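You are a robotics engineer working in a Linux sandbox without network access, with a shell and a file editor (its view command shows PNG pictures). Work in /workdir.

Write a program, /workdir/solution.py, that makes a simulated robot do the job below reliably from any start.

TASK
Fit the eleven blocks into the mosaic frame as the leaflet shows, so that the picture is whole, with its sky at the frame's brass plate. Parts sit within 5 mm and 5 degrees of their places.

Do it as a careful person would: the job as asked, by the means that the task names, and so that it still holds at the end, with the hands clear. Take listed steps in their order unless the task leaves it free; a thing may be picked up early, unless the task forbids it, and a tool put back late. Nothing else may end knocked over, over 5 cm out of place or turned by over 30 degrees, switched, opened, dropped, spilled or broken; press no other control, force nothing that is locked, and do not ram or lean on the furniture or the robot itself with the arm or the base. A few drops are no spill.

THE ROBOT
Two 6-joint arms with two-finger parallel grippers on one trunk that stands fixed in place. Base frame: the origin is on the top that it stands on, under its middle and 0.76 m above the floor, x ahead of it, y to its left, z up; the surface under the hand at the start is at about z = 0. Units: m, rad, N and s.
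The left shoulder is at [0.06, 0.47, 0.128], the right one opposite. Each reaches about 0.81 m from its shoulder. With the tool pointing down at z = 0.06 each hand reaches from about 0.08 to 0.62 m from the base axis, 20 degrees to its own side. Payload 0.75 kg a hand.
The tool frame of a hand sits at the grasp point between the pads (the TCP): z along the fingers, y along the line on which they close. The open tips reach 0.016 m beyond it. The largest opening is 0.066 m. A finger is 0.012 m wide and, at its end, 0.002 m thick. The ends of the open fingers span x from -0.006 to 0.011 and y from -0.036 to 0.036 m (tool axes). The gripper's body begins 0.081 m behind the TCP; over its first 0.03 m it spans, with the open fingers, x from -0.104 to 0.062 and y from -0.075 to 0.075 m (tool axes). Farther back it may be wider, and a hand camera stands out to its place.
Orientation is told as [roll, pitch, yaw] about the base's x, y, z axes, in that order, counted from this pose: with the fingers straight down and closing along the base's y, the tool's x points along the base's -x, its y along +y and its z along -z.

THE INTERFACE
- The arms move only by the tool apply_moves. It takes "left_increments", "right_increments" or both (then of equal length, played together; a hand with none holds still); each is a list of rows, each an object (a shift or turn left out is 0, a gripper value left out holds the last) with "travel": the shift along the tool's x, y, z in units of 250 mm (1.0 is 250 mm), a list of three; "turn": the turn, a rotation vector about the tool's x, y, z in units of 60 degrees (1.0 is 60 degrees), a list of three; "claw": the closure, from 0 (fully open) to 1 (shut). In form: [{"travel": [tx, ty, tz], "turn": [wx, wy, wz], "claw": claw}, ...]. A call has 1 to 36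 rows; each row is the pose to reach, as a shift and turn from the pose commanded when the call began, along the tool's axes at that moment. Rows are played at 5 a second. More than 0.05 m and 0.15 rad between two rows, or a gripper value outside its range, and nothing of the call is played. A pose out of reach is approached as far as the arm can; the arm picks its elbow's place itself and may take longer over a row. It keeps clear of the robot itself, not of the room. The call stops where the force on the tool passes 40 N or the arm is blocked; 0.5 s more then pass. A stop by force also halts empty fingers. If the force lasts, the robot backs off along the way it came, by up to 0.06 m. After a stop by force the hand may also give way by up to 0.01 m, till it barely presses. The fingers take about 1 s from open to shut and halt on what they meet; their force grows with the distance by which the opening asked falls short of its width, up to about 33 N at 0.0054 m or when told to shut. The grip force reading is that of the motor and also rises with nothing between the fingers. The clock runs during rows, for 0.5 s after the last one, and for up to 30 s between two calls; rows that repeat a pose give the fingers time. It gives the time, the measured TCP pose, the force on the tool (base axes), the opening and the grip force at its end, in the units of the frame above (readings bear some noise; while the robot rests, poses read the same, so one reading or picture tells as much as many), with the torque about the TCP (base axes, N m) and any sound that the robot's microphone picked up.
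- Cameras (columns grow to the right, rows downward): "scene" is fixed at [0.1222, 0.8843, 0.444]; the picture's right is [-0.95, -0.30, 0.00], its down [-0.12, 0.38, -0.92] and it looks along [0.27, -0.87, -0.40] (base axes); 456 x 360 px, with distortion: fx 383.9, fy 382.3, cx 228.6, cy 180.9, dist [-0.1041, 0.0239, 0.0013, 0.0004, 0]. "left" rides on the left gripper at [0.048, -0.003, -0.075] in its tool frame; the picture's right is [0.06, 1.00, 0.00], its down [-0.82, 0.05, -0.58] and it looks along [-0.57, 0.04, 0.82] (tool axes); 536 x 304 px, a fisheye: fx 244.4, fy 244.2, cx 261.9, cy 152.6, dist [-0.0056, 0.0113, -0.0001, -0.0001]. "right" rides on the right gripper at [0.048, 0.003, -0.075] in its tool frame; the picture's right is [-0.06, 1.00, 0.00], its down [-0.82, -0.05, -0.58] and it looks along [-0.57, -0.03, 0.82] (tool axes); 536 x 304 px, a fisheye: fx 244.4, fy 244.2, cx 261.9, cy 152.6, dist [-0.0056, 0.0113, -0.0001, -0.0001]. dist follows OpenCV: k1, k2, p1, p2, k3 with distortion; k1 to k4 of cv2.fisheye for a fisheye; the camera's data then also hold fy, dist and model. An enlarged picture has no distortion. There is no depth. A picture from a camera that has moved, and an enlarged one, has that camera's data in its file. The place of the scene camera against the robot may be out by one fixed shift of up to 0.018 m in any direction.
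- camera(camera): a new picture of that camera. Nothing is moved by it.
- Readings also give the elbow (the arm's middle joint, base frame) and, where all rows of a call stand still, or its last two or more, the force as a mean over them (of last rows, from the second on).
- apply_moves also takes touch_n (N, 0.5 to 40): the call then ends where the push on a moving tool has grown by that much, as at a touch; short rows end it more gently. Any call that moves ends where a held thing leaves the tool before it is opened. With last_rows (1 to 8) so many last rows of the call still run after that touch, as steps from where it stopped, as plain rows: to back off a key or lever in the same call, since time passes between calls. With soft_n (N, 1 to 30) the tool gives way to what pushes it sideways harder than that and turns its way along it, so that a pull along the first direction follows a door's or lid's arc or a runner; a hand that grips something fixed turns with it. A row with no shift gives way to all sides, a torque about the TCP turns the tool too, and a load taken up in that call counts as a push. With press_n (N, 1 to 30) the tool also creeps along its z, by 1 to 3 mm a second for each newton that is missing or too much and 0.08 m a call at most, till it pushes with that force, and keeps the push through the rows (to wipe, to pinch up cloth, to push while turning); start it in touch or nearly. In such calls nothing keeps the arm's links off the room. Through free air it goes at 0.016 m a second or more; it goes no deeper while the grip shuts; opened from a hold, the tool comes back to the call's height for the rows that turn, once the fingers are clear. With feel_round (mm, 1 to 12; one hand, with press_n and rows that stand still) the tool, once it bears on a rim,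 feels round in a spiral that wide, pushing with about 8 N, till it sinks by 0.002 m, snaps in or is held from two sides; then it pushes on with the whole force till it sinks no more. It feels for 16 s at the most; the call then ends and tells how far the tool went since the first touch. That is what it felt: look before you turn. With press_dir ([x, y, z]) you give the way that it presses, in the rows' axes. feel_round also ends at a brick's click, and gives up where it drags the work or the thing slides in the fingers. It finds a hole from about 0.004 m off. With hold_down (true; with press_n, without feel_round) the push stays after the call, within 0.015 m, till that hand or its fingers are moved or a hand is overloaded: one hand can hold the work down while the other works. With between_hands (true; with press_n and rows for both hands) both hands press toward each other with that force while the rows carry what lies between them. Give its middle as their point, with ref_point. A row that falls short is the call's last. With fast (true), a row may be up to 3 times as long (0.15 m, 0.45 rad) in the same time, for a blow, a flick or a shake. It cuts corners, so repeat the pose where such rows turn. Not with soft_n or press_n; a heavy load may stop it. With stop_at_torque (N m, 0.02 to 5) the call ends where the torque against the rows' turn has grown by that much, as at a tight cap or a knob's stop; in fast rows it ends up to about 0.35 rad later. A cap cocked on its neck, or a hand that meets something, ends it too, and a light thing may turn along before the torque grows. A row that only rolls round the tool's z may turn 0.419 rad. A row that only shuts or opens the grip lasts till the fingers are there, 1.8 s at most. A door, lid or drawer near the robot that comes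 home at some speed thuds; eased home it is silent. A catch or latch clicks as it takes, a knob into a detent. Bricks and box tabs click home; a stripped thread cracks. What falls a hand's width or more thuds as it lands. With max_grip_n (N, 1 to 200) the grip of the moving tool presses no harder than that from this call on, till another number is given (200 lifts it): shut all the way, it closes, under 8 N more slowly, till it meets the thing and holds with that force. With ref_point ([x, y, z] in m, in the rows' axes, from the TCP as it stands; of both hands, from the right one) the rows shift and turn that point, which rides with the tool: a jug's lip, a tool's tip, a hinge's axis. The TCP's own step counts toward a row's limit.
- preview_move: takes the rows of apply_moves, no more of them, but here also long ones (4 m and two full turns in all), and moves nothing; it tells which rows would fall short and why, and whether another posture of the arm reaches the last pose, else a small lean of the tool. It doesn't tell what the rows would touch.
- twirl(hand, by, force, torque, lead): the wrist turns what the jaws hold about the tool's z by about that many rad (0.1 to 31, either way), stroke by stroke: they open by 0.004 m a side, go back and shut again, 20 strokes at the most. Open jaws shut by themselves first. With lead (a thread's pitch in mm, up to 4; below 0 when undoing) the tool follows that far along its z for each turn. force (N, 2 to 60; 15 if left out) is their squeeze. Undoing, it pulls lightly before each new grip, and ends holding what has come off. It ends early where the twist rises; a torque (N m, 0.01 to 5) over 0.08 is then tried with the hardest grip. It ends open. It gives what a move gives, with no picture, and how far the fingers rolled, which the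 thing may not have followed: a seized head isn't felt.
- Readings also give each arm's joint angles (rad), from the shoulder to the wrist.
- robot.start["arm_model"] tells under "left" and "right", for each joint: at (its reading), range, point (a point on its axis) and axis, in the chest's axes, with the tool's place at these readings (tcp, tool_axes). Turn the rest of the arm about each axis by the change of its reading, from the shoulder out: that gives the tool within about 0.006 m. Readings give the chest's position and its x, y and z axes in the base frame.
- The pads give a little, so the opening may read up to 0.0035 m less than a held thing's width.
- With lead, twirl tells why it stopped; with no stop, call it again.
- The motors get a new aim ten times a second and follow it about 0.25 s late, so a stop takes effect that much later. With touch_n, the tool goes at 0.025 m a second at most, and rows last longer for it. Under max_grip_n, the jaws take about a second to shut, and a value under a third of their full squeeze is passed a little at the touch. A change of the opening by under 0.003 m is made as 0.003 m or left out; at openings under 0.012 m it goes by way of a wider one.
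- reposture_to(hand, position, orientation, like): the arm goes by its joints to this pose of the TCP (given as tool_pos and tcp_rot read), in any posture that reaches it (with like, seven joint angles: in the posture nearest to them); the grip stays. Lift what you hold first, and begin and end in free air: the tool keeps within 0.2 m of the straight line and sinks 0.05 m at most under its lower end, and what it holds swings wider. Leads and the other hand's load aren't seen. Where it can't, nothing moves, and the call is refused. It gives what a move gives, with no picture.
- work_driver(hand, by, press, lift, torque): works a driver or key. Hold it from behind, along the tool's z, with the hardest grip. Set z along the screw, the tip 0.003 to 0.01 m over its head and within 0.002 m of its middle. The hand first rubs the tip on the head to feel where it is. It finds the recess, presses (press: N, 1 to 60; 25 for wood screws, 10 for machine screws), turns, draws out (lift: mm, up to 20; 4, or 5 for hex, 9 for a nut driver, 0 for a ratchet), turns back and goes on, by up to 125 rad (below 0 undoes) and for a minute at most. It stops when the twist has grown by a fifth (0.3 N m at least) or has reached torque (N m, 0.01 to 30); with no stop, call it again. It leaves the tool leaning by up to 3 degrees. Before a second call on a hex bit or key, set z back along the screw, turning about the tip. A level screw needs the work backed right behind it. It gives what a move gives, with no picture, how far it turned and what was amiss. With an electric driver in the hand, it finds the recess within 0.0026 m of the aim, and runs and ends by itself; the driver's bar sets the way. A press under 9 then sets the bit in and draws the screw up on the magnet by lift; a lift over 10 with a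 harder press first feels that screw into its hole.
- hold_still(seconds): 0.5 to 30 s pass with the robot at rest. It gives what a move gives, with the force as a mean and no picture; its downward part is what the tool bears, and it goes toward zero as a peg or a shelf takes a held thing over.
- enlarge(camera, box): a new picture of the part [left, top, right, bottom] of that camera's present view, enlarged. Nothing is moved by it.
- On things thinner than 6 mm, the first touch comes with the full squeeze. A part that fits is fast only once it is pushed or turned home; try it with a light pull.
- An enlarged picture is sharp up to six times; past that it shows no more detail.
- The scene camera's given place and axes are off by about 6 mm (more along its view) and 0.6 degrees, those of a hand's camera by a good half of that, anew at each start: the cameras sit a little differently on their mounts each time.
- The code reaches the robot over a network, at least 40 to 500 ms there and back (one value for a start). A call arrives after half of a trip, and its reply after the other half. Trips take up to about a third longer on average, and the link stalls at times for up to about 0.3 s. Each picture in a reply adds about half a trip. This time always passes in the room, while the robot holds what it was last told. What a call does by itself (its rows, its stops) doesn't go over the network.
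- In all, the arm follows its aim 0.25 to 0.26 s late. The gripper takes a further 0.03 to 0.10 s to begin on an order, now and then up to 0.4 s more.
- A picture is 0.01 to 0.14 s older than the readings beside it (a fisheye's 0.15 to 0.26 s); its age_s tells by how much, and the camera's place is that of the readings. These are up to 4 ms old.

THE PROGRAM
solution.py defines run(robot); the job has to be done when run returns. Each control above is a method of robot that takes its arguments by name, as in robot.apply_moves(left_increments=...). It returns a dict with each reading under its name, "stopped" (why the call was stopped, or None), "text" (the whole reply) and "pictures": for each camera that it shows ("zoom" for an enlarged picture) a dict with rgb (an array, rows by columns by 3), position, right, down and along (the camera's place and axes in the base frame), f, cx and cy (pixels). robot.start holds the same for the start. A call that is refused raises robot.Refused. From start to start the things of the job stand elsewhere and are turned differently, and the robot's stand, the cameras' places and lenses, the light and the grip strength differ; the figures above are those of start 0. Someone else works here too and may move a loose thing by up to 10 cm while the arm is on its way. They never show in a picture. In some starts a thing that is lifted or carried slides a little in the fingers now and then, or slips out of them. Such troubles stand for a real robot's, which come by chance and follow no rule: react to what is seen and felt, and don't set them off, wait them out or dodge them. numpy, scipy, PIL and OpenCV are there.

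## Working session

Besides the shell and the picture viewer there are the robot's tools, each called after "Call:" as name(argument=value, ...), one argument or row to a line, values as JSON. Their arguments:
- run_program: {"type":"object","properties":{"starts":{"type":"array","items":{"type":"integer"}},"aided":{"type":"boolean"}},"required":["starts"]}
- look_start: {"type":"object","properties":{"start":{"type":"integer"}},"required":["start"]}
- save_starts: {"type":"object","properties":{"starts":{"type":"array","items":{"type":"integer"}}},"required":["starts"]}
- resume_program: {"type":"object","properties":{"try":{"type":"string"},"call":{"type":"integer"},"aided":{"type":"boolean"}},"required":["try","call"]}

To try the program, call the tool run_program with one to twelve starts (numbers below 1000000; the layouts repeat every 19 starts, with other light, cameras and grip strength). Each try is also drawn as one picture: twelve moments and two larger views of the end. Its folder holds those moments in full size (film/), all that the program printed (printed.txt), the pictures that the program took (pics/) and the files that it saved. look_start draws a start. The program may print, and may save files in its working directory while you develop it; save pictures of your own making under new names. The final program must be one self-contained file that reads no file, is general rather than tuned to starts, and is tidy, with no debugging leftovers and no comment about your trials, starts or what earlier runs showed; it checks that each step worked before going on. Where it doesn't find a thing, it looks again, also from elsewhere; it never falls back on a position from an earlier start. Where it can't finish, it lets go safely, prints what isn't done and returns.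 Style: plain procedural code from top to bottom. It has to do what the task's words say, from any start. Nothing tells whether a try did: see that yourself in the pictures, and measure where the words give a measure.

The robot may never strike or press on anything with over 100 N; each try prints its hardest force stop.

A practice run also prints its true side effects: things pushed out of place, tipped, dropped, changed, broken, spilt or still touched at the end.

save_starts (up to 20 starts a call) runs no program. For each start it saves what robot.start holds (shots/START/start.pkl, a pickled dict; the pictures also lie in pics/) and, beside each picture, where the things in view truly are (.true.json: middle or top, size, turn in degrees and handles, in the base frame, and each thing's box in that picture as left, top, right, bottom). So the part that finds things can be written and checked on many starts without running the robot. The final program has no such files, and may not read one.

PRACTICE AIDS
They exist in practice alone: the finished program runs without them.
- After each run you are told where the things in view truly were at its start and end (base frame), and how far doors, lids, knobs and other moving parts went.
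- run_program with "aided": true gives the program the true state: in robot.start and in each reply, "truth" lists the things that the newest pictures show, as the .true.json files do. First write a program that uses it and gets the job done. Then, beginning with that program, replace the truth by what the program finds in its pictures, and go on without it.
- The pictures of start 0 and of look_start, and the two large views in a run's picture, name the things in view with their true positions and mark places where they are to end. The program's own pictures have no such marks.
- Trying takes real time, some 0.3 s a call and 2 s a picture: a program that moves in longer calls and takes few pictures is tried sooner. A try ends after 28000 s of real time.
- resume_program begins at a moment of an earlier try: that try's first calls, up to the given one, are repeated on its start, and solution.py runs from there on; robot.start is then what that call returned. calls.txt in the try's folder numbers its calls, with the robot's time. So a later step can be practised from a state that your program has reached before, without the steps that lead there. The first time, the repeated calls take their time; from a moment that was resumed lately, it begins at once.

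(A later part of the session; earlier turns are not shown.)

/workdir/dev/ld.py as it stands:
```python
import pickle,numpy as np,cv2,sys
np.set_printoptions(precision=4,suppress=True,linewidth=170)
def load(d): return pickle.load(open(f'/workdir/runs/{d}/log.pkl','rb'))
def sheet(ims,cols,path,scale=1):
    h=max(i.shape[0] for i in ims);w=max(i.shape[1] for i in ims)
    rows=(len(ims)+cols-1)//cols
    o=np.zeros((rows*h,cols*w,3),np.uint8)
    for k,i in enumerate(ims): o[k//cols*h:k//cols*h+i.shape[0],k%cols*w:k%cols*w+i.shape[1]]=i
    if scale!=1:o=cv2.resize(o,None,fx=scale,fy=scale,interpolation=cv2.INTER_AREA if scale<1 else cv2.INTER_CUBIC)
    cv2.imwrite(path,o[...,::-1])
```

```bash
cd /workdir && cat src/d_arm.py
```

```text
# ---------------------------------------------------------------- the arms

DOWN = np.diag([-1.0, 1.0, -1.0])
TIP = np.array([3.7, 0, 16.4]) * MM
WIDEST = 0.066
# The joints are waist, shoulder, elbow, forearm, wrist and roll; all at 0, the arm points straight up.
AXES = (2, 1, 1, 2, 1, 2)
LOWEST = np.array([-1.31, -1.0, 0.42, -1.5, 0.3, -2.99])
HIGHEST = np.array([1.31, 1.35, 2.7, 1.5, 2.15, 2.99])
SCATTER = np.array([0.0015, 0.0025, 0.005, 0.0015, 0.0022, 0.0015])  # of a joint's small steps
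JOINT_SETS = np.array(list(np.ndindex(2, 2, 2, 2, 2, 2)))


class Setback(Exception):
    """A step did not work out."""


def read_tool(reply, name):
    return pose(reply[name + "_tool_pos"], Rotation.from_euler("xyz", reply[name + "_tcp_rot"]).as_matrix() @ DOWN)


def read_camera(picture):
    axes = np.array([picture["right"], picture["down"], picture["along"]]).T
    return pose(picture["position"], Rotation.from_matrix(axes).as_matrix())


def new_arm(start, name, side):
    model, tool = start["arm_model"][name], read_tool(start, name)
    shoulder, elbow, wrist = np.array(model["point"])[[1, 3, 5]]
    upper, fore, hand = np.linalg.norm([elbow - shoulder, wrist - elbow, model["tcp"] - wrist], axis=1)
    mount = inv(tool) @ read_camera(start["pictures"][name])
    arm = SimpleNamespace(name=name, side=side, shoulder=shoulder + start["chest position"], upper=upper, fore=fore,
                          hand=hand, told_mount=mount, mount=mount, offsets=np.zeros(6), fix=np.zeros(6),
                          width=start[name + "_width"], way=np.zeros(6), held=None, hold=None, astray=False)
    arm.joints = arm.command = inverse(arm, tool)
    return arm


def links(arm, joints):
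    """The frames of the six joints and of the tool in the base's axes."""
    frames, frame = [], pose(arm.shoulder)
    for angle, axis, length in zip(joints, AXES, (0, arm.upper, 0, arm.fore, 0, arm.hand)):
        frames.append(frame @ pose(turn=angle * np.eye(3)[axis]))
        frame = frames[-1] @ pose([0, 0, length])
    return frames + [frame]


def jacobian_of(arm, joints):
    *frames, tool = links(arm, joints)
    axes = np.array([frame[:3, axis] for frame, axis in zip(frames, AXES)])
    return np.c_[np.cross(axes, [tool[:3, 3] - frame[:3, 3] for frame in frames]), axes].T


def inverse(arm, tool):
    """The joint angles for a tool pose in the base's axes; out of reach, the elbow is straight."""
    x, y, z = tool[:3, 3] - arm.hand * tool[:3, 2] - arm.shoulder
    bend = (x * x + y * y + z * z - arm.upper ** 2 - arm.fore ** 2) / (2 * arm.upper * arm.fore)
    waist, elbow = np.arctan2(y, x), np.arccos(np.clip(bend, -1, 1))
    shoulder = np.arctan2(np.hypot(x, y), z) - np.arctan2(arm.fore * np.sin(elbow), arm.upper + arm.fore * np.cos(elbow))
    rest = rot([0, -shoulder - elbow, 0]) @ rot([0, 0, -waist]) @ tool[:3, :3]
    return np.array([waist, shoulder, elbow, np.arctan2(rest[1, 2], rest[0, 2]),
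                     np.arccos(np.clip(rest[2, 2], -1, 1)), np.arctan2(rest[2, 1], -rest[2, 0])])


def wrapped(angle):
    return (angle + np.pi) % (2 * np.pi) - np.pi


def tool_of(job, arm, joints=None):
    """Where the tool truly is in the room at these joint readings, or now."""
    joints = arm.joints if joints is None else joints
    return nudged(inv(job.room) @ links(arm, joints + arm.offsets)[-1], arm.fix)


def posture(job, arm, tool):
    """The joint readings at which the tool truly has this pose in the room, or None."""
    joints = wrapped(inverse(arm, job.room @ nudged(tool, -arm.fix)) - arm.offsets)
    return joints if (joints > LOWEST).all() and (joints < HIGHEST).all() else None


def learn(job, arm, tool, doubt=np.zeros((6, 6))):
    """Take a tool pose that was seen in the room into the Kalman filter of the room's place and the joints' offsets."""
    seen, joints = job.room @ tool, arm.joints + arm.offsets
    slope = np.zeros((6, 18))
    slope[:, :6] = -np.eye(6)
    slope[:3, 3:6] = -np.cross(np.eye(3), seen[:3, 3] - job.room[:3, 3]).T
    first = 6 + 6 * job.arms.index(arm)
    slope[:, first:first + 6] = jacobian_of(arm, joints)
    job.doubt[:6, :6] += np.diag([0.0001, 0.0001, 0, 0, 0, 0.0003]) ** 2  # the board may slide
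    noise = doubt + np.diag([0.0012] * 3 + [0.006] * 3) ** 2
    gain = job.doubt @ slope.T @ np.linalg.inv(slope @ job.doubt @ slope.T + noise)
    steps = (gain @ gap(links(arm, joints)[-1], seen)).reshape(3, 6)
    job.doubt = job.doubt - gain @ slope @ job.doubt
    job.room = nudged(job.room, steps[0])
    for each, step in zip(job.arms, steps[1:]):
        each.offsets, each.fix = each.offsets + step, np.zeros(6)
    arm.fix = gap(tool_of(job, arm), tool)


def lag(arm, joints, way):
    """How far weight and friction leave each joint from its command when it last turned the given way."""
    radius = arm.upper * np.sin(joints[1]) + arm.fore * np.sin(joints[1] + joints[2])
    return (np.array([0, 0.037 * radius, 0.008, 0, 0, 0])
            - way * np.array([0.0027, 0.028 * radius, 0.007, 0.0027, 0.003, 0.0025]))


def note(job, reply):
    for arm in job.arms:
        arm.joints, arm.width = inverse(arm, read_tool(reply, arm.name)), reply[arm.name + "_width"]
    job.reply = reply  #D


def play(job, arm, commands, opening=None):
    """Send joint commands as rows, adding rows where they lie too far apart."""
    dense = [arm.command]
    for command in commands:
        step = np.abs(gap(links(arm, dense[-1])[-1], links(arm, command)[-1]))
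        count = int(max(np.linalg.norm(step[:3]) / 0.047, np.linalg.norm(step[3:]) / 0.143)) + 1
        dense += list(np.linspace(dense[-1], command, count + 1)[1:])
    claw = {} if opening is None else {"claw": float(np.clip(1 - opening / WIDEST, 0, 1))}
    for first in range(1, len(dense), 20):
        back = inv(links(arm, arm.command)[-1])
        rows = [back @ links(arm, command)[-1] for command in dense[first:first + 20]]
        rows = [dict(claw, travel=(row[:3, 3] / 0.25).tolist(), turn=(rotvec(row) * 3 / np.pi).tolist()) for row in rows]
        reply = job.robot.apply_moves(**{arm.name + "_increments": rows})
        note(job, reply)
        arm.command = dense[first:first + 20][-1]
        job.log.append(dict(tag="move", t=reply["t"], hand=arm.name, command=arm.command, joints=arm.joints, way=arm.way, tool=tool_of(job, arm), force=reply[arm.name + "_wrist_force"], width=arm.width, stopped=reply["stopped"], text=reply["text"] if reply["stopped"] or "sound" in reply["text"] or "hear" in reply["text"] else "")); job.calls += 1  #D
        if reply["stopped"] or "out of reach" in reply["text"]:
            arm.way, arm.astray = np.zeros(6), True
            arm.command = arm.joints - (0 if reply["stopped"] else lag(arm, arm.joints, arm.way))
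            raise Setback("the %s arm was stopped: %s" % (arm.name, reply["stopped"] or "out of reach"))


def follow(job, arm, postures, opening=None, rest=2):
    """Go through joint readings, commanding each beyond the joints' friction."""
    commands, last = [], arm.joints
    for joints in postures:
        arm.way = np.where(np.abs(joints - last) > 0.0005, np.sign(joints - last), arm.way)
        commands.append(joints - lag(arm, joints, arm.way))
        last = joints
    play(job, arm, commands + commands[-1:] * rest, opening)


def inch(job, arm, tool, point, leeway):
    """One small step toward a pose, exact to about leeway for a point on the tool; tells whether one was of use.

    Every joint that turns adds its scatter, so only those turn that do more good
    than that. The others are commanded to the middle of their friction, where they stick.
    """
    leeway = np.array([leeway, leeway, 0.0013, 0.012, 0.012, leeway / 0.05])
    now = job.room @ tool_of(job, arm)
    error = gap(now @ pose(point), job.room @ tool @ pose(point)) / leeway
    slope = jacobian_of(arm, arm.joints + arm.offsets)
    slope[:3] += np.cross(slope[3:].T, now[:3, :3] @ point).T
    slopes = slope / leeway[:, None] * JOINT_SETS[:, None]
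    steps = np.linalg.pinv(slopes) @ error * JOINT_SETS
    costs = ((error - (slopes @ steps[..., None])[..., 0]) ** 2).sum(1) + ((slopes * SCATTER) ** 2).sum((1, 2)) / 2
    step = steps[np.argmin(costs)]
    say(job, "      inch", mm(error * leeway), "step", mm(step), job.reply[arm.name + "_wrist_force"])  #D
    if step.any():
        arm.way = np.where(step, np.sign(step), np.sign(arm.way) * [0, 0.5, 0, 0, 0, 0])
        play(job, arm, [arm.joints + step - lag(arm, arm.joints, arm.way)] * 2)
    return step.any()


def raised(arm, tool, height):
    """The pose from which the shoulder alone lowers the tool by this height onto the given one."""
    step = jacobian_of(arm, arm.joints)[:, 1]
    return nudged(tool, step * height / step[2])


def settle(job, arm, tool, point, leeway, steps=4):
    for _ in range(steps):
        if not inch(job, arm, tool, point, leeway):
            break


def sink(job, arm, tool, point, leeway, depth):
    """Go down through a pose to this depth below it, in gentle steps and only while well in line."""
    for _ in range(12):
        height = carry(tool_of(job, arm), point)[2] - carry(tool, point)[2]
        if height < 0.001 - depth:
            break
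        off = gap(raised(arm, tool, height) @ pose(point), tool_of(job, arm) @ pose(point))
        in_line = np.linalg.norm(off[[0, 1, 5]] * [1, 1, 0.04]) < 1.3 * leeway or height < -0.0015
        if in_line or not inch(job, arm, raised(arm, tool, height), point, leeway):
            inch(job, arm, raised(arm, tool, min(max(height - 0.004, -depth), height - 0.003)), point, max(leeway, 0.0006))


def set_fingers(job, arm, opening):
    play(job, arm, [arm.command] * 2, opening)


def reposture(job, arm, joints):
    """Go to a posture by the robot's own way, which also sets the command exactly."""
    tool = links(arm, joints)[-1]
    angles = Rotation.from_matrix(tool[:3, :3] @ DOWN).as_euler("xyz")
    note(job, job.robot.reposture_to(hand=arm.name, position=tool[:3, 3].tolist(), orientation=angles.tolist()))
    arm.command, arm.astray = joints, False
    job.calls += 1  #D


# ---------------------------------------------------------------- keeping clear

# Boxes as x, y and z ranges in millimetres: the workplace in the room's axes, the robot in the base's.
FURNITURE = ((146, 450, -450, -70, 0, 260),  # drying box
             (102, 150, -345, -327, 65, 190),  # its handle
             (125, 150, -425, -385, 60, 100),  # its knob
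             (90, 250, -612, -450, 0, 60),  # its cord
             (40, 250, -612, -565, 0, 200),  # its plug
             (-900, 900, -900, -612, 0, 900),  # wall
             (132, 300, -30, 390, 0, 50), (150, 300, -30, 390, 0, 130), (179, 300, -30, 390, 0, 290),  # leaflet
             (38, 102, 418, 482, 0, 60),  # cup
             (25, 260, 482, 620, 0, 60))  # bowl
GROUND = ((-900, 900, -900, 900, -100, 0), (-120, 120, -400, 400, -100, 9))
ROBOT = ((-100, 60, -60, 60, 0, 800), (-40, 145, 385, 555, 0, 30), (-40, 145, -555, -385, 0, 30),
         (-10, 125, 405, 535, 0, 160), (-10, 125, -535, -405, 0, 160))
# In the mosaic's axes: floor, rims and the plate's knob.
FRAME = ((-125, 125, -111, 111, 0, 21), (-112.5, -98.5, -98.5, 98.5, 0, 31), (98.5, 112.5, -98.5, 98.5, 0, 31),
         (-112.5, 112.5, -98.5, -84.5, 0, 31), (-112.5, 112.5, 84.5, 98.5, 0, 31), (-5, 5, 87, 97, 0, 36))
# In the tool's axes: rail, bracket, camera and motor.
BODY = ((-26, 26, -76, 76, -105, -72), (-113, -25, -23, 23, -145, -100), (26, 63, -13, 13, -95, -65),
        (-35, 40, -42, 42, -215, -105))


def boxes(ranges, frame=np.eye(4)):
    """Solids, one to a row: the pose that leads into the box's own axes, and its half sizes."""
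    ranges = np.reshape(ranges, (-1, 3, 2)) * MM
    return np.array([np.r_[inv(frame @ pose(r.mean(1)))[:3].ravel(), (r[:, 1] - r[:, 0]) / 2] for r in ranges])


def block_boxes(key, place):
    half = (CELL / 2 - INSET) / MM
    return boxes([(x - half, x + half, y - half, y + half, -THICK / MM, 0) for x, y in CELLS[key] / MM], place)


def shell(ranges, step):
    """Points on a box's surface."""
    ranges = np.reshape(ranges, (3, 2))
    axes = [np.linspace(low, high, int((high - low) / step) + 2) for low, high in ranges]
    points = np.stack(np.meshgrid(*axes), -1).reshape(-1, 3)
    return points[(points[..., None] == ranges).any((1, 2))] * MM


def finger_points(opening):
    depths = (-70, -50, -30, -15, -4, 3, 8, 12, 16.4)
    profile = [np.interp(depths, (-50, -30, 16.4), sizes) for sizes in
               ((-24, -18, -1.3), (27, 19, 8.7), (4, 3, 0), (28, 22, 2))]
    points = np.array([(x, y, z) for z, x0, x1, y0, y1 in zip(depths, *profile)
                       for x in (x0, (x0 + x1) / 2, x1) for y in (y0, y1)]) * MM + [0, opening / 2, 0]
    return np.vstack([points, points * [1, -1, 1]])


def block_points(key):
    points = np.vstack([outline(key), walk(outline(key), 0.009)[0], CELLS[key]])
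    return np.vstack([at_height(points, 0), at_height(points, -THICK)])


BODY_POINTS = np.vstack([shell(ranges, 18) for ranges in BODY])


def distances(points, solids):
    """Each point's distance from the nearest solid; below 0 inside it."""
    frames = solids[:, :12].reshape(-1, 3, 4)
    beyond = np.abs(frames[:, :, :3] @ points.T + frames[:, :, 3:]) - solids[:, 12:, None]
    return (np.linalg.norm(np.maximum(beyond, 0), axis=1) + np.minimum(beyond.max(1), 0)).min(0)


def distance(points, solids):
    return distances(points, solids).min(initial=1)


def scenery(job, blocks):
    """The solids to keep well away from, and the low ones that the fingers work among."""
    return SimpleNamespace(
        tall=np.vstack([boxes(FURNITURE), boxes(ROBOT, inv(job.room))]),
        low=np.vstack([boxes(GROUND), boxes(FRAME, job.mosaic)] + [block_boxes(*item) for item in blocks.items()]))


def room_for(job, arm, scene, joints, extra):
    """How much room is to spare at a posture: for the arm and hand, and for the extra points on the tool."""
    frames = [inv(job.room) @ frame for frame in links(arm, joints + arm.offsets)]
    limbs = np.vstack([carry(frames[1], [[-0.05, 0, 0.22], [-0.06, 0, 0.29]]),
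                       carry(frames[2], at_height(np.zeros((7, 2)), np.linspace(0, arm.fore, 7)))])
    tool = tool_of(job, arm, joints)
    body, extra = carry(tool, BODY_POINTS), carry(tool, extra)
    return (min(distance(limbs, scene.tall) - 0.05, distance(body, scene.tall) - 0.008,
                distance(body[body[:, 2] < 0.1], scene.low) - 0.008),
            min(distance(extra, scene.tall) - 0.002, distance(extra[extra[:, 2] < 0.1], scene.low)))


def line(job, arm, tools, step=0.035):
    """Postures along straight lines through tool poses, swinging about the vertical the way the roll joint can."""
    ends = [posture(job, arm, tool) for tool in tools]
    if any(end is None for end in ends):
        return None
    postures = ends[:1]
    for start, end, change in zip(tools, tools[1:], np.diff(ends, axis=0)):
        swing = change[0] - change[5] + wrapped(yaw_of(end @ inv(start)) - change[0] + change[5])
        rest = gap(nudged(start, np.array([0, 0, 0, 0, 0, swing])), end)
        count = int(max(np.linalg.norm(rest[:3]) / step, (abs(swing) + np.linalg.norm(rest[3:])) / 0.125)) + 1
        for part in np.arange(1, count + 1) / count:
            turn = rot([0, 0, (part - 1) * swing]) @ rot(part * rest[3:]) @ rot([0, 0, swing]) @ start[:3, :3]
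            postures.append(posture(job, arm, pose(start[:3, 3] + part * rest[:3], turn)))
            if postures[-1] is None or np.abs(postures[-1] - postures[-2]).max() > 0.5:
                return None
    return postures[1:]


def route(job, arm, scene, start, goal, extra):
    """Postures along the shortest of some simple ways that is clear, or None."""
    def via(tool, height, drawn_in, upright):
        x, y, z = carry(tool, [0, 0, -max(height - tool[2, 3], 0) / max(-tool[2, 2], 0.5)])
        turn = rot([0, 0, yaw_of(tool @ pose(turn=DOWN))]) @ DOWN if upright else tool[:3, :3]
        return pose([-0.06, np.clip(y, -0.27, 0.3), z] if drawn_in else [x, y, z], turn)

    ends = [posture(job, arm, tool) for tool in (start, goal)]
    if ends[0] is None or ends[1] is None:
        return None
    needed = np.minimum(np.min([room_for(job, arm, scene, joints, extra) for joints in ends], 0) - 0.002, 0.012)
    ways = [[start, goal]]
    for height in (0.09, 0.115, 0.16):
        for first, second, upright in np.ndindex(2, 2, 2):
            ways.append([start, via(start, height, 0, 0), via(start, height, first, 0), via(start, height, first, upright),
                         via(goal, height, second, upright), via(goal, height, second, 0), via(goal, height, 0, 0), goal])
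    for way in ways:
        way = [way[0]] + [tool for last, tool in zip(way, way[1:]) if np.abs(tool - last).max() > 1e-6]
        postures = line(job, arm, way if len(way) > 1 else way * 2)
        if postures and all((room_for(job, arm, scene, joints, extra) >= needed).all() for joints in postures):
            return postures
    return None


def load_of(key, hold, opening):
    """Points on the fingers and on the block between them, in the tool's axes."""
    fingers = finger_points(opening)
    return fingers if key is None else np.vstack([fingers, carry(hold, block_points(key))])


def go(job, arm, goal, opening=None):
    """Take the tool to a pose along a clear way."""
    load = load_of(arm.held, arm.hold, max(arm.width, opening or 0))
    postures = route(job, arm, scenery(job, job.blocks), tool_of(job, arm), goal, load)
    if postures is None:
        raise Setback("no clear way for the %s arm" % arm.name)
    follow(job, arm, postures, opening, 3)


def straight(job, arm, goal, step=0.012, opening=None, rest=2):
    postures = line(job, arm, [tool_of(job, arm), goal], step)
    if postures is None:
        raise Setback("out of the %s arm's reach" % arm.name)
    follow(job, arm, postures, opening, rest)


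def back_off(job, arm):
    """Lift the hand clear of what it works among, and put its command right after a stop."""
    tool, scene = tool_of(job, arm), scenery(job, {})
    if tool[2, 3] < 0.08:
        goals = [shifted(tool, shift) for shift in ([0, 0, 0.03], -0.03 * tool[:3, 2], [-0.02, 0, 0.025])]
        postures = [posture(job, arm, goal) for goal in goals]
        rooms = [-1 if joints is None else min(room_for(job, arm, scene, joints, TIP[None])[0], 0) for joints in postures]
        if max(rooms) > -1:
            follow(job, arm, np.linspace(arm.joints, postures[np.argmax(rooms)], 4)[1:])
        else:
            follow(job, arm, [arm.joints - [0, 0.06, 0, 0, 0, 0]])
    if arm.astray:
        reposture(job, arm, arm.command)
```

```bash
cd /workdir && cat src/e_look.py src/f_plan.py
```

```text
# ---------------------------------------------------------------- looking

SURE, LIKELY, POSSIBLE = 0.7, 0.6, 0.5
SEATED_SLACK = np.array([0.001, 0.001, 0.0002, 0.003, 0.003, 0.02])
HELD_SLACK = np.array([0.003, 0.003, 0.003, 0.02, 0.02, 0.03])


def take_view(job, arm):
    """An enlarged picture from the hand, without the fingers and what lies outside the camera's own picture."""
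    lens = job.robot.start["pictures"][arm.name]
    rows = len(lens["rgb"])
    box = [int(lens["cx"] - 165), 0, int(lens["cx"] + 165), rows]
    picture = job.robot.enlarge(camera=arm.name, box=box)["pictures"]["zoom"]
    arm.joints = inverse(arm, read_camera(picture) @ inv(arm.told_mount))
    view = new_view(picture, tool_of(job, arm) @ arm.mount)
    hide_fingers(view, arm.mount, arm.width)
    v, u = (np.indices(view.hidden.shape) - view.centre[::-1, None, None]) / view.f
    slant = np.hypot(u, v) + 1e-9
    view.hidden[np.abs(lens["cy"] + lens["f"] * np.arctan(slant) * v / slant - rows / 2) > rows / 2] = 1
    job.calls += 1; view.entry = dict(tag="view", call=job.calls, hand=arm.name, picture=picture, camera=view.camera, mount=arm.mount, width=arm.width, joints=arm.joints, offsets=arm.offsets, room=job.room, held=arm.held, hold=arm.hold, blocks=dict(job.blocks), seated=list(job.seated), truth=job.truth(), found={}); job.log.append(view.entry)  #D
    return view


def viewpoint(target, angles, back):
    return pose(target, Rotation.from_euler("xyz", angles).as_matrix() @ DOWN) @ pose([0, 0, -back])


def covers_of(job, key):
    return {other: job.blocks[other] for other in job.blocks if other != key}


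def sight_frame(job, arm, view, reaches=(0.004, 0.012)):
    """Find the camera's place from the frame and the blocks in it, and theirs in turn; tells whether it could."""
    covers = {key: job.blocks[key] for key in job.blocks if key not in job.seated}
    if arm.held:
        covers[arm.held] = tool_of(job, arm) @ arm.hold
    places = dict({key: job.blocks[key] for key in job.seated}, frame=job.mosaic)
    slacks = dict({key: SEATED_SLACK for key in job.seated}, frame=FIXED)
    results = []
    for reach in reaches:
        pixels = reach * view.f / (1.2 * (view.camera[2, 3] - SEAT_Z))
        results.append(fit(view, places, slacks, np.r_[np.geomspace(max(pixels, 6), 3, 6), 2.5],
                           reach * np.array([0.7, 0.7, 0.7, 3, 3, 3]), covers=covers))
        if results[-1].agreement > SURE:
            break
    result = max(results, key=lambda each: each.agreement)
    say(job, "   frame", *["%.2f" % r.agreement for r in results], round(result.support["frame"][BORDER], 2), round(result.share["frame"], 2), mm(np.diag(result.doubt) ** 0.5), "moved", mm(gap(tool_of(job, arm), result.camera @ inv(arm.mount)))); view.entry["frame_fit"] = result  #D
    if result.agreement < POSSIBLE:
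        return False
    view.camera = result.camera
    learn(job, arm, result.camera @ inv(arm.mount), result.doubt)
    for key in job.seated:
        if result.share[key] > 0.25 and result.support[key][PRINT] > POSSIBLE:
            job.blocks[key] = result.places[key]
    return True


def park(job, arm):
    """Lift the hand and take it to its own side."""
    joints = inverse(arm, pose([0.29, 0.39 * arm.side, 0.22], DOWN))
    if np.abs(arm.joints - joints).max() > 0.1:
        go(job, arm, tool_of(job, arm, joints), None if arm.held else WIDEST)


def make_way(job, arm):
    park(job, job.arms[1 - job.arms.index(arm)])


def look_at(job, arm, target, back):
    """A view of a spot from as nearly above as the arm can get, or None."""
    make_way(job, arm)
    scene, load = scenery(job, job.blocks), finger_points(WIDEST)
    leans = sorted(np.mgrid[-2:3, -2:3].reshape(2, -1).T * 0.22, key=np.linalg.norm)
    for roll, pitch in leans:
        goal = viewpoint(target, [roll, pitch, 0], back)
        joints = posture(job, arm, goal)
        if joints is not None and joints[2] > 0.6 and min(room_for(job, arm, scene, joints, load)) > 0.015:
            go(job, arm, goal, WIDEST)
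            return take_view(job, arm)
    return None


def calibrate(job, arm):
    """Find the camera's place on the hand, the frame, and from the frame the errors of the arm's joints."""
    mounted = False
    for x, y in ((-0.07, 0), (-0.12, 0), (-0.07, 0.12), (-0.07, -0.12), (0, 0), (-0.17, 0.1 * arm.side), (-0.05, 0)):
        view = look_at(job, arm, [x, y, FLOOR_Z], 0.2)
        mount = find_mount(view, arm.mount, arm.width) if view and not mounted else None
        if mount is not None:
            say(job, "mount", arm.name, mm(gap(arm.mount, mount)))  #D
            view.camera, arm.mount, mounted = tool_of(job, arm) @ mount, mount, True
            hide_fingers(view, mount, arm.width)
        frame = find_frame(view, np.array([x + 0.07, y, RIM_Z]), 0.25) if view else None
        if frame is not None and mounted:
            break
    else:
        raise Setback("the %s camera did not find the frame and its own fingers" % arm.name)
    job.mosaic = pose(turn=[0, 0, np.round(yaw_of(frame) / (np.pi / 2)) * np.pi / 2])
    learn(job, arm, job.mosaic @ inv(frame) @ tool_of(job, arm), np.diag([0.002] * 3 + [0.007] * 3) ** 2)
    for x, y, roll, yaw in ((-0.06, 0.05, 0, -1.5), (-0.05, 0, -0.45, 0.9), (0.02, 0.17, 0.2, -1.7)):
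        goal = viewpoint([x, y * arm.side, FLOOR_Z], [roll * arm.side, 0, yaw * arm.side], 0.11)
        if route(job, arm, scenery(job, job.blocks), tool_of(job, arm), goal, finger_points(WIDEST)):
            go(job, arm, goal)
            sight_frame(job, arm, take_view(job, arm), (0.012, 0.025))
    say(job, "calibrated", arm.name, mm(arm.offsets), mm(gap(np.eye(4), job.room)))  #D


def search(job, keys, near=None):
    """Look over the table, from the given spot outward, till all these blocks are found."""
    spots = [(x, y, 0.21) for y in (-0.3, 0.3) for x in (-0.07, 0.05)] + [(-0.19, -0.3, 0.21), (0.14, -0.27, 0.28)]
    spots += [(x, y, 0.21) for y in (0.3, -0.1, 0.1, -0.42, 0.42) for x in (-0.2, -0.11, -0.01, 0.08)]
    if near is not None:
        spots = [(near[0] + x, near[1], 0.2) for x in (-0.02, -0.11, 0.06)] + sorted(
            spots, key=lambda spot: np.hypot(spot[0] - near[0], spot[1] - near[1]))
    scores = dict.fromkeys(keys, 0)
    for count, (x, y, back) in enumerate(spots):
        wanted = [key for key in keys if scores[key] < (SURE if count < 5 and near is None else LIKELY)]
        if not wanted:
            break
        arm = job.arms[int(carry(job.room, [x, y, 0])[1] < 0)]
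        view = look_at(job, arm, [x, y, 0.03], back)
        for key in wanted if view else ():
            for level in (0.028,) if near is None else (0.028, 0.055):
                place, score = find_block(view, key, np.array([x + 0.04, y, level]), 0.22)
                if score > max(scores[key], LIKELY):
                    job.blocks[key], scores[key] = place, score
                    say(job, "found", key, round(score, 2), "off", job.off(key, place)); view.entry["found"][key] = place  #D
                if scores[key] > SURE:
                    break


def sight_block(job, arm, key, reach):
    """Look at a block near the hand and note where it and those beside it are now; tells how far it seems moved."""
    view, before = take_view(job, arm), job.blocks[key]
    if np.abs(before[:2, 3]).max() < 0.11:
        sight_frame(job, arm, view)
    place, score = track_block(view, key, before, reach=reach, covers=covers_of(job, key))
    if score < SURE:
        place, score = max((place, score), find_block(view, key, before[:3, 3], 0.12), key=lambda found: found[1])
    say(job, "  sight", key, round(score, 2), "moved", mm(gap(before, place)), "off", job.off(key, place)); view.entry["found"][key] = place  #D
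    if score < POSSIBLE:
        job.lost[key] = job.blocks.pop(key)[:3, 3]
        raise Setback("the %s block is not where it was" % NAMES[key])
    job.blocks[key] = place
    for other, was in covers_of(job, key).items():
        if other not in job.seated and np.linalg.norm(gap(was, place)[:3]) < 0.13:
            now, score = track_block(view, other, was, reach=max(reach, 0.006), covers=covers_of(job, other))
            if score > SURE:
                job.blocks[other] = now
                view.entry["found"][other] = now  #D
    return np.abs(gap(before, place)[:3]).max()


def sight_load(job, arm):
    """Look at the held block and note how it sits between the fingers now; gives the view."""
    key, view, tool = arm.held, take_view(job, arm), tool_of(job, arm)
    place, score = track_block(view, key, tool @ arm.hold, HELD_SLACK, 0.003)
    if score < SURE:
        place, score = max([(place, score)] + [
            track_block(view, key, tool @ pose(TIP, [0, pitch, 0]) @ pose([0, 0, 0.003] - TIP) @ arm.hold, reach=0.008)
            for pitch in (0, -0.2, 0.2, -0.45, 0.45)], key=lambda found: found[1])
    say(job, "   load", key, round(score, 2), "width", arm.width, "slid", mm(gap(arm.hold, inv(tool) @ place)), "off", job.off(key, place)); view.entry["found"][key] = place  #D
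    if score < POSSIBLE or arm.width < 0.02:
        raise Setback("the %s block is not seen in the hand" % NAMES[key])
    arm.hold = inv(tool) @ place
    return view
# ---------------------------------------------------------------- choosing a grip

DEPTH = 8.5 * MM
PLAY = 6 * MM  # how far the fingers open to let go
HOVER = 0.036


def spans(spots, x):
    """The stretches of cells that the line at x crosses, as their middles and lengths."""
    ys = np.sort(spots[np.abs(spots[:, 0] - x) < CELL / 2, 1])
    runs = np.split(ys, np.nonzero(np.diff(ys) > 1.5 * CELL)[0] + 1)
    return {(round(run.mean(), 5), len(run)) for run in runs if len(run)}


def grips(key):
    """Ways to hold the block by two opposite sides, with the tool's pose in the block's axes."""
    result = []
    for quarter in range(4):
        turn = rot([0, 0, quarter * np.pi / 2])
        spots = CELLS[key] @ turn[:2, :2]
        for x in np.arange(spots[:, 0].min() - 0.007, spots[:, 0].max() + 0.008, 0.007):
            for y, count in sorted(spans(spots, x - 0.006) & spans(spots, x + 0.006)):
                for pitch in np.radians([0, -15, 15, -28, 28, -40, 38]) if count < 3 else ():
                    width, lever = count * CELL - 2 * INSET, abs(x - spots[:, 0].mean())
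                    tip = pose(turn @ [x, y, 0.004 * abs(pitch) - DEPTH], turn @ rot([0, pitch, 0]) @ DOWN)
                    cost = 20 * lever + 8 * abs(y - spots[:, 1].mean()) + (3.5 if pitch < 0 else 2.5) * pitch ** 2
                    result.append(SimpleNamespace(tool=tip @ pose(-TIP), width=width, cost=cost,
                                                  opening=min(width + 0.015, WIDEST)))
    return result


def strain(job, arm, scene, tools, extra, least):
    """A cost for passing through these poses that grows near joint limits and obstacles; infinite if impossible."""
    postures = [posture(job, arm, tool) for tool in tools]
    if any(joints is None for joints in postures) or np.ptp(postures, axis=0).max() > 1:
        return np.inf
    cost = 0
    for joints in postures:
        body, fingers = room_for(job, arm, scene, joints, extra)
        if body < 0 or fingers < least:
            return np.inf
        margin = np.minimum(joints - LOWEST, HIGHEST - joints)
        cost = max(cost, 60 * max(0.012 - body, 0) + 150 * max(3 * least - fingers, 0)
                   + 3 * max(0.35 - margin[2], 0) + 8 * max(0.1 - margin.min(), 0))
    return cost


def pick_cost(job, arm, scene, place, grip, least=0.0017):
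    tool = place @ grip.tool
    tools = [tool @ pose([0, 0, -back]) for back in (0, 0.02, 0.05)] + [shifted(tool, [0, 0, 0.025])]
    return strain(job, arm, scene, tools, finger_points(grip.opening), least)


def seat_cost(job, arm, scene, key, grip):
    """Fingers that must stop on a neighbour's top and let the block fall the last bit cost extra."""
    tool = job.mosaic @ home(key) @ grip.tool
    for rise in (0, 0.003, DEPTH + 0.003):
        tools = [shifted(tool, [0, 0, z]) for z in (rise, HOVER)]
        cost = strain(job, arm, scene, tools, finger_points(grip.width + PLAY + 0.003), 0.0003)
        if cost < np.inf:
            break
    return cost + 100 * rise


def can_seat(job, arm):
    """Whether the hand can bring its block home as it holds it now."""
    tool = job.mosaic @ home(arm.held) @ inv(arm.hold)
    postures = [posture(job, arm, shifted(tool, [0, 0, z])) for z in (0.005, HOVER)]
    return all(joints is not None and room_for(job, arm, scenery(job, job.blocks), joints, TIP[None])[0] > -0.004
               for joints in postures)


def stages(job, key, scene, ends):
    """Free, level places on the board and on the table, those nearest to the given ones first."""
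    places, corners = [], block_points(key)
    corners = corners[corners[:, 2] == 0]
    for x, y, yaw in np.mgrid[-0.24:0.07:0.03, -0.36:0.37:0.06, 0:6.28:np.pi / 6].reshape(3, -1).T:
        place = pose([x, y, THICK + BOARD_Z * (x > -0.12)], [0, 0, yaw])
        top = carry(place, corners)
        if (x < -0.12 or top[:, 0].min() > -0.12) and distance(top, np.vstack([scene.low, scene.tall])) > 0.0195:
            places.append(place)
    return sorted(places, key=lambda place: sum(np.linalg.norm(gap(end, place) * [1, 1, 1, 0, 0, 0.04]) for end in ends))


def can_carry(job, arm, scene, key, grip, goal):
    """Whether clear ways lead to the block and from there to over the goal."""
    tool = job.blocks[key] @ grip.tool
    return bool(route(job, arm, scenery(job, job.blocks), tool_of(job, arm), tool @ pose([0, 0, -0.05]),
                      finger_points(WIDEST))
                and route(job, arm, scene, shifted(tool, [0, 0, 0.025]), shifted(goal @ grip.tool, [0, 0, HOVER]),
                          load_of(key, inv(grip.tool), grip.width)))


def plan(job, key):
    """The arm, the grip and, if the block must be put down and taken anew on its way, the place for that."""
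    place, everything, rest = job.blocks[key], scenery(job, job.blocks), scenery(job, covers_of(job, key))
    takes, seats, plans = [], [], []
    for grip in grips(key):
        for arm in job.arms:
            failures = sum(other == key and np.abs(tool - grip.tool).max() < 0.1 for other, tool in job.tried)
            taking = grip.cost + pick_cost(job, arm, everything, place, grip) + 0.6 * failures
            seating = seat_cost(job, arm, rest, key, grip)
            takes.append((taking, arm, grip))
            seats.append((grip.cost + seating, arm, grip))
            plans.append((taking + seating, arm, grip, None))
    takes, seats = (sorted((option for option in options if option[0] < np.inf), key=lambda option: option[0])
                    for options in (takes, seats))
    if takes and seats and min(option[0] for option in plans) > takes[0][0] + seats[0][0] + 1.5:
        for stage in stages(job, key, rest, [place, job.mosaic @ home(key)])[:250]:
            there = scenery(job, dict(job.blocks, **{key: stage}))
            onward = min(cost + pick_cost(job, arm, there, stage, grip) for cost, arm, grip in seats[:6])
            for cost, arm, grip in takes[:6] if onward < np.inf else ():
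                plans.append((cost + pick_cost(job, arm, there, stage, grip) + onward + 1.5, arm, grip, stage))
            if sum(option[0] < np.inf and option[3] is not None for option in plans) > 60:
                break
    for cost, arm, grip, stage in sorted(plans, key=lambda option: round(option[0], 1) if option[0] < np.inf else 99)[:25]:
        if cost < np.inf and can_carry(job, arm, rest, key, grip, job.mosaic @ home(key) if stage is None else stage):
            say(job, "plan", key, arm.name, "cost", round(cost, 2), "at", mm(carry(grip.tool, TIP)), "width", round(grip.width, 3), "yaw", round(np.degrees(yaw_of(grip.tool @ pose(turn=DOWN)))), "pitch", round(np.degrees(np.arcsin(grip.tool[2, 0]))), "stage", None if stage is None else mm(gap(np.eye(4), stage)))  #D
            return arm, grip, stage
    return None
```

```bash
cd /workdir && cat src/g_task.py
```

```text
# ---------------------------------------------------------------- handling the blocks

# Where to leave each block, east and north of its place in millimetres, so that those to come have room.
LEAVE = {"S": (-1.5, 1.5), "h": (-2, 1.5), "m": (0, 1.5), "c": (1, -0.5), "T": (-1.5, -0.5), "k": (1.5, 1.5),
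         "N": (-2.5, 0), "P": (2.5, 1), "Z": (0, 0.5), "L": (-1, 0), "B": (0, 0)}


def pick(job, arm, key, grip):
    """Close in on the block, looking twice on the way, take it and lift it."""
    make_way(job, arm)
    go(job, arm, job.blocks[key] @ grip.tool @ pose([0, 0, -0.05]), grip.opening)
    for back, reach in ((DEPTH + 0.007, 0.012), (0, 0.003)):
        moved = sight_block(job, arm, key, reach)
        scene, tool = scenery(job, job.blocks), job.blocks[key] @ grip.tool
        if moved > reach + 0.002 or pick_cost(job, arm, scene, job.blocks[key], grip, 0.0005) == np.inf:
            raise Setback("the %s block lies differently than was thought" % NAMES[key])
        if back:
            straight(job, arm, tool @ pose([0, 0, -back]))
    job.tried.append((key, grip.tool))
    leeway = np.clip(distance(carry(tool, finger_points(grip.opening)), scene.low) / 4, 0.0005, 0.001)
    settle(job, arm, tool @ pose([0, 0, -DEPTH - 0.004]), TIP, leeway, 3)
    inch(job, arm, tool @ pose([0, 0, -0.004]), TIP, leeway)
    settle(job, arm, tool, TIP, leeway, 4)
    say(job, "  at grip", mm(gap(tool @ pose(TIP), tool_of(job, arm) @ pose(TIP))))  #D
    if gap(tool @ pose(TIP), tool_of(job, arm) @ pose(TIP))[2] > 0.003:
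        raise Setback("the fingers did not get down beside the %s block" % NAMES[key])
    set_fingers(job, arm, 0)
    if abs(arm.width - grip.width + 0.0015) > 0.004:
        set_fingers(job, arm, grip.opening)
        raise Setback("the fingers missed the %s block" % NAMES[key])
    arm.held, arm.hold = key, inv(tool_of(job, arm)) @ job.blocks.pop(key)
    arm.hold[1, 3] -= carry(arm.hold @ grip.tool, TIP)[1]
    straight(job, arm, shifted(tool, [0, 0, 0.025]))
    sight_load(job, arm)
    job.tried.pop()


def let_go(job, arm):
    """Open the fingers a little, lift the hand off the block and see where the block has come to lie."""
    key, tool = arm.held, tool_of(job, arm)
    job.blocks[key], arm.held = resting(job, key, tool @ arm.hold), None
    set_fingers(job, arm, min(arm.width + PLAY + 0.002, WIDEST))
    inch(job, arm, shifted(tool, [0, 0, 0.012]), TIP, 0.001)
    straight(job, arm, shifted(tool, [0, 0, 0.025]), rest=0)
    back = shifted(tool, [0, 0, 0.025]) @ pose([0, 0, -0.02])
    if strain(job, arm, scenery(job, job.blocks), [back], finger_points(WIDEST), 0.002) < np.inf:
        straight(job, arm, back, opening=WIDEST, rest=3)
    sight_block(job, arm, key, 0.006)


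def resting(job, key, place):
    """The place lowered till the block meets something."""
    points, solids = block_points(key), scenery(job, covers_of(job, key)).low
    drop = next((z for z in np.arange(0, 0.3, MM) if distance(carry(place, points) - [0, 0, z], solids) < -0.0015), 0)
    return shifted(place, [0, 0, -max(drop - 0.002, 0)])


def foot_of(arm):
    return carry(arm.hold, [0, 0, -THICK])


def set_down(job, arm, place):
    go(job, arm, shifted(place, [0, 0, HOVER]) @ inv(arm.hold))
    sight_load(job, arm)
    straight(job, arm, shifted(place, [0, 0, 0.007]) @ inv(arm.hold))
    sink(job, arm, place @ inv(arm.hold), foot_of(arm), 0.002, 0)
    let_go(job, arm)


def put_aside(job, arm):
    """Set the held block down on the nearest free place."""
    key, tool, scene = arm.held, tool_of(job, arm), scenery(job, job.blocks)
    grip = SimpleNamespace(tool=inv(arm.hold), opening=min(arm.width + 0.015, WIDEST))
    for stage in stages(job, key, scene, [tool @ arm.hold]):
        if pick_cost(job, arm, scene, stage, grip) < 0.5 and route(
                job, arm, scene, tool, shifted(stage @ grip.tool, [0, 0, HOVER]), load_of(key, arm.hold, arm.width)):
            set_down(job, arm, stage)
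            return
    raise Setback("no free place for the %s block" % NAMES[key])


def spot(job, key, east, north, up, yaw=0):
    """The block's pose in the room when it is this far from its place."""
    return job.mosaic @ home(key) @ pose([east, north, up], [0, 0, yaw])


def entry(job, key):
    """East, north and yaw at which the block best passes between its neighbours, and the room it has there."""
    solids = np.vstack([boxes(GROUND)] + [block_boxes(other, job.blocks[other]) for other in job.seated])
    points = at_height(np.vstack([outline(key), walk(outline(key), 0.003)[0]]), -THICK / 2)

    def room(shift):
        return distances(carry(spot(job, key, *shift[:2] * MM, 0, shift[2] / 50), points), solids) / MM

    best = minimize(lambda shift: np.exp(-room(shift) / 0.7).sum() + 0.03 * (shift ** 2 * [1, 1, 4]).sum(),
                    np.zeros(3), method="Powell").x
    return best * [MM, MM, 1 / 50], room(best).min() * MM


def sight_both(job, arm):
    """Look at the held block and the frame; gives the heights of the block's lowest and highest corner over the floor."""
    if not sight_frame(job, arm, sight_load(job, arm)):
        print("frame not seen")  #D
    say(job, "   NOW", mm(gap(home(arm.held) @ pose([0, 0, -THICK]), inv(job.mosaic) @ tool_of(job, arm) @ arm.hold @ pose([0, 0, -THICK]))), "off", job.off(arm.held, tool_of(job, arm) @ arm.hold))  #D
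    heights = carry(tool_of(job, arm) @ arm.hold, at_height(outline(arm.held), -THICK))[:, 2] - FLOOR_Z
    return heights.min(), heights.max()


def pass_neighbours(job, arm, attempt):
    """Lower the held block's foot between the blocks that lie in the frame; gives east, north and yaw."""
    key = arm.held
    for height in (0.005, None):
        sight_both(job, arm)
        shift, room = entry(job, key)
        leeway = np.clip(room / 3, 0.0003, 0.001)
        say(job, "  entry", mm(shift), "room", mm(room))  #D
        shift[:2] += 0.0006 * (attempt > 1) * np.array([np.cos(2.4 * attempt), np.sin(2.4 * attempt)])
        tool = spot(job, key, *shift[:2], THICK, shift[2]) @ inv(arm.hold)
        if height:
            settle(job, arm, raised(arm, tool, height), foot_of(arm), max(leeway, 0.0005))
    sink(job, arm, tool, foot_of(arm), leeway, 0.0045)
    if sight_both(job, arm)[1] > THICK - 0.0015 and room < 0.01:
        raise Setback("the %s block caught on a neighbour" % NAMES[key])
    return shift


def pass_rim(job, arm, east, north, yaw):
    """Move the held block clear of the rim, which is lower, and down as far as the fingers can go; gives that height."""
    key = arm.held
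    rows, columns = np.nonzero(TILING == key)
    inward = np.array([int(0 in columns) - int(6 in columns), int(5 in rows) - int(0 in rows)])
    east, north = np.where(inward, np.maximum(0.001, inward * [east, north]) * inward, [east, north])
    tool = spot(job, key, east, north, RIM_Z - FLOOR_Z, 0 if inward.any() else yaw) @ inv(arm.hold)
    fingers, scene = carry(inv(arm.hold), finger_points(arm.width + PLAY + 0.003)), scenery(job, job.blocks)
    rise = next((z for z in np.arange(0.001, 0.012, 0.0005)
                 if distance(carry(spot(job, key, east, north, z), fingers), scene.low) > 0), 0.012)
    say(job, "  rise", mm(rise))  #D
    sink(job, arm, tool, foot_of(arm), 0.0005, RIM_Z - FLOOR_Z - rise)
    if sight_both(job, arm)[1] > max(rise + 0.0035, 0.007):
        raise Setback("the %s block caught on the rim" % NAMES[key])
    return rise


def insert(job, arm, attempt):
    key = arm.held
    go(job, arm, spot(job, key, 0, 0, HOVER) @ inv(arm.hold))
    rise = pass_rim(job, arm, *pass_neighbours(job, arm, attempt))
    settle(job, arm, spot(job, key, *np.array(LEAVE[key]) * MM, rise) @ inv(arm.hold), foot_of(arm), 0.0005, 3)
    let_go(job, arm)


def is_seated(job, key):
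    place = inv(job.mosaic) @ job.blocks[key]
    off, heights = gap(home(key), place), carry(place, at_height(outline(key), 0))[:, 2]
    if np.hypot(*off[:2]) < 0.05: say(job, "SEAT", key, mm(off), mm(heights - SEAT_Z))  #D
    return np.hypot(*off[:2]) < 0.0045 and abs(off[5]) < 0.06 and heights.max() < SEAT_Z + 0.003


def advance(job, key):
    """Take one block one step on: find it, put it where it can be taken better, or fit it."""
    for arm in job.arms:
        if arm.held:
            sight_load(job, arm)
            job.attempts[key] += 1
            if job.attempts[key] % 4 and arm.held == key and can_seat(job, arm):
                insert(job, arm, job.attempts[key])
            else:
                put_aside(job, arm)
            return
    if key not in job.blocks:
        search(job, [key], job.lost.get(key))
    if key not in job.blocks:
        raise Setback("the %s block was not found" % NAMES[key])
    if is_seated(job, key):
        job.seated.append(key)
        return
    steps = plan(job, key)
    if steps is None:
        raise Setback("the %s block cannot be gripped" % NAMES[key])
    arm, grip, stage = steps
    pick(job, arm, key, grip)
    if stage is not None:
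        set_down(job, arm, stage)
    elif can_seat(job, arm):
        insert(job, arm, job.attempts[key])


def recover(job):
    """After a setback, note a block that has left the hand and get the hands clear."""
    for arm in job.arms:
        if arm.held and arm.width < 0.02:
            job.blocks[arm.held] = resting(job, arm.held, tool_of(job, arm) @ arm.hold)
            job.lost[arm.held], arm.held = job.blocks.pop(arm.held)[:3, 3], None
        back_off(job, arm)


def run(robot):
    job = SimpleNamespace(robot=robot, arms=[new_arm(robot.start, "left", 1), new_arm(robot.start, "right", -1)],
                          room=pose([0.33, -0.04, 0]), mosaic=np.eye(4), blocks={}, seated=[], lost={}, tried=[],
                          attempts=dict.fromkeys(NAMES, 0),
                          doubt=np.diag([0.1, 0.1, 0.001, 0.001, 0.001, 0.02] + ([0.04] * 5 + [0.06]) * 2) ** 2)
    debug(job)  #D
    try:
        for arm in job.arms:
            reposture(job, arm, inverse(arm, pose([0.29, 0.39 * arm.side, 0.22], DOWN)))
        for arm in job.arms:
            calibrate(job, arm)
        search(job, list(NAMES))
        for key in NAMES:
            for _ in range(10):
                try:
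                    if key not in job.seated:
                        advance(job, key)
                except Setback as why:
                    say(job, "SETBACK", why)  #D
                    recover(job)
            if key not in job.seated:
                break
        for arm in job.arms:
            park(job, arm)
    except Setback as why:
        print("Not done:", why)
    finally:  #D
        say(job, "END", "".join(job.seated)); pickle.dump(job.log, open("log.pkl", "wb"))  #D
```

```bash
cd /workdir && ls runs | tail -20; ls runs/016_* ; ls dev; cat dev/lib.py dev/sv.py dev/t7.py
```

```text
007_start2
008_start1
008_start12
008_start14
008_start3
008_start6
008_start8
009_start0
010_start0
010_start8
011_start8
012_start0
012_start1
013_start0
014_start0
015_start0
015_start2
016_start0
016_start2
016_start8
runs/016_start0:
calls.txt
film
film.png
log.pkl
pics
printed.txt
solution.py

runs/016_start2:
calls.txt
film
film.png
log.pkl
pics
printed.txt
solution.py

runs/016_start8:
calls.txt
film
film.png
log.pkl
pics
printed.txt
solution.py
an2.pkl
an2.py
an3.py
an4.py
ba.pkl
ba.py
base0.py
boot1.pkl
boot1.py
boot2.py
collect1.py
collect2.py
collect3.py
collect4.py
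collect5.py
f1.py
f2.py
f3.py
f4.py
f5.py
f6.py
f7.py
fing.pkl
fing.py
fing2.py
fr.py
kin1.pkl
kin1.py
lay.py
ld.py
lib.py
plot.py
q1.py
q2.py
sv.py
t1.py
t2.py
t2_1.pkl
t2_8.pkl
t3.py
t4.py
t5.py
t6.py
t7.py
x1.py
x2.py
import pickle,time,sys,os,glob
for _f in sorted(glob.glob('/workdir/src/[a-z]_*.py'))+['/workdir/src/0_debug.py']: exec(compile(open(_f).read(),_f,'exec'))
from ld import load,sheet
campose=read_camera;readpose=read_tool
def draw(im,view,key,place,col,camera=None):
    camera=view.camera if camera is None else camera
    if key in NAMES: cv2.polylines(im,[np.int32(np.clip(project(view,carry(inv(camera)@place,at_height(outline(key),0))),-9999,9999)*16)],True,col,1,cv2.LINE_AA,4)
    else:
        for x,y in ((98.5,84.5),(112.5,98.5)):
            for a in project(view,carry(inv(camera)@place,at_height(walk(rectangle(-x,x,-y,y)*MM,.004)[0],RIM_Z))):cv2.circle(im,tuple(np.int32(np.clip(a,-9,999))),1,col,-1)
def start_of(d): return pickle.load(open('/workdir/shots/%d/start.pkl'%(int(d.split('start')[1])%19),'rb'))
def view_of(e,lens=None):
    v=new_view(e['picture'],e['camera']);hide_fingers(v,e['mount'],e['width'])
    vv,u=(np.indices(v.hidden.shape)-v.centre[::-1,None,None])/v.f;s=np.hypot(u,vv)+1e-9
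    v.hidden[np.abs(152.6+244.4*np.arctan(s)*vv/s-152)>152]=1
    return v
MOS=pose(turn=[0,0,-np.pi/2])
def shown(e):
    v=view_of(e);im=e['picture']['rgb'].copy();im[v.hidden>0]//=2
    for k,p in e['found'].items():
        if p is not None:draw(im,v,k,p,(255,0,255),e['frame_fit'].camera if 'frame_fit' in e and not e['held'] and e.get('frame_ok') else None)
    if 'frame_fit' in e:
        r=e['frame_fit']
        for k,p in r.places.items():draw(im,v,k,p,(0,255,0),r.camera)
    cv2.putText(im,'%d %s %s'%(e['call'],e['hand'],e['held'] or ''),(5,22),0,.7,(255,255,0),2);return im
from lib import *
L=load(sys.argv[1]);calls=[int(a) for a in sys.argv[2:] if '-' not in a]+[c for a in sys.argv[2:] if '-' in a for c in range(int(a.split('-')[0]),int(a.split('-')[1])+1)]
ims=[shown(e) for e in L if e['tag']=='view' and e['call'] in calls]
cols=min(4,len(ims));sheet(ims,cols,'../v/a.png',min(1,1700/536/cols))
import pickle,time,sys,os,glob
for _f in sorted(glob.glob('/workdir/src/[a-f]_*.py'))+['/workdir/src/0_debug.py']: exec(compile(open(_f).read(),_f,'exec'))
import json
def layout(s):
    T={}
    for c in ('scene','left','right'):
        for t in json.load(open(f'/workdir/shots/{s}/pics/000_{c}.true.json'))['things']:T[t['name']]=t
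    return T
def true_place(t,f):
    P=pose(np.array(t['centre'])-[*f[:2],0],[0,0,np.radians(t['yaw'])])
    if t['tilt']:
        x,y=P[:2,3];dx,dy=abs(x)-.12,abs(y)-.4
        axis=np.array([0,np.sign(x),0]) if dx>dy else np.array([-np.sign(y),0,0])
        P=nudged(P,np.r_[0,0,0,axis*np.radians(t['tilt'])])
    return P@pose([0,0,.01])
def fake(s):
    S=pickle.load(open(f'/workdir/shots/{s}/start.pkl','rb'));T=layout(s);f=T['mosaic frame']['centre']
    job=SimpleNamespace(robot=SimpleNamespace(start=S),room=pose([*f[:2],0]),mosaic=pose(turn=[0,0,-np.pi/2]),arms=[new_arm(S,'left',1),new_arm(S,'right',-1)],seated=[],shun={},calls=0,reply=S)
    job.blocks={k:true_place(T[n+' mosaic block'],f) for k,n in NAMES.items()}
    for a in job.arms:a.joints=inverse(a,pose([.29,.39*a.side,.22],DOWN))
    return job
if __name__=='__main__':
  for s in map(int,sys.argv[1:]):
    job=fake(s);print('start',s,job.room[:2,3]);t0=time.time()
    for k in NAMES:
        for i in range(3):
            p=plan(job,k)
            if p is None:print('NO PLAN',k);break
            if p[2] is None:break
            job.blocks[k]=p[2]
        job.blocks[k]=job.mosaic@home(k);job.seated.append(k)
    print('time',time.time()-t0)
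```

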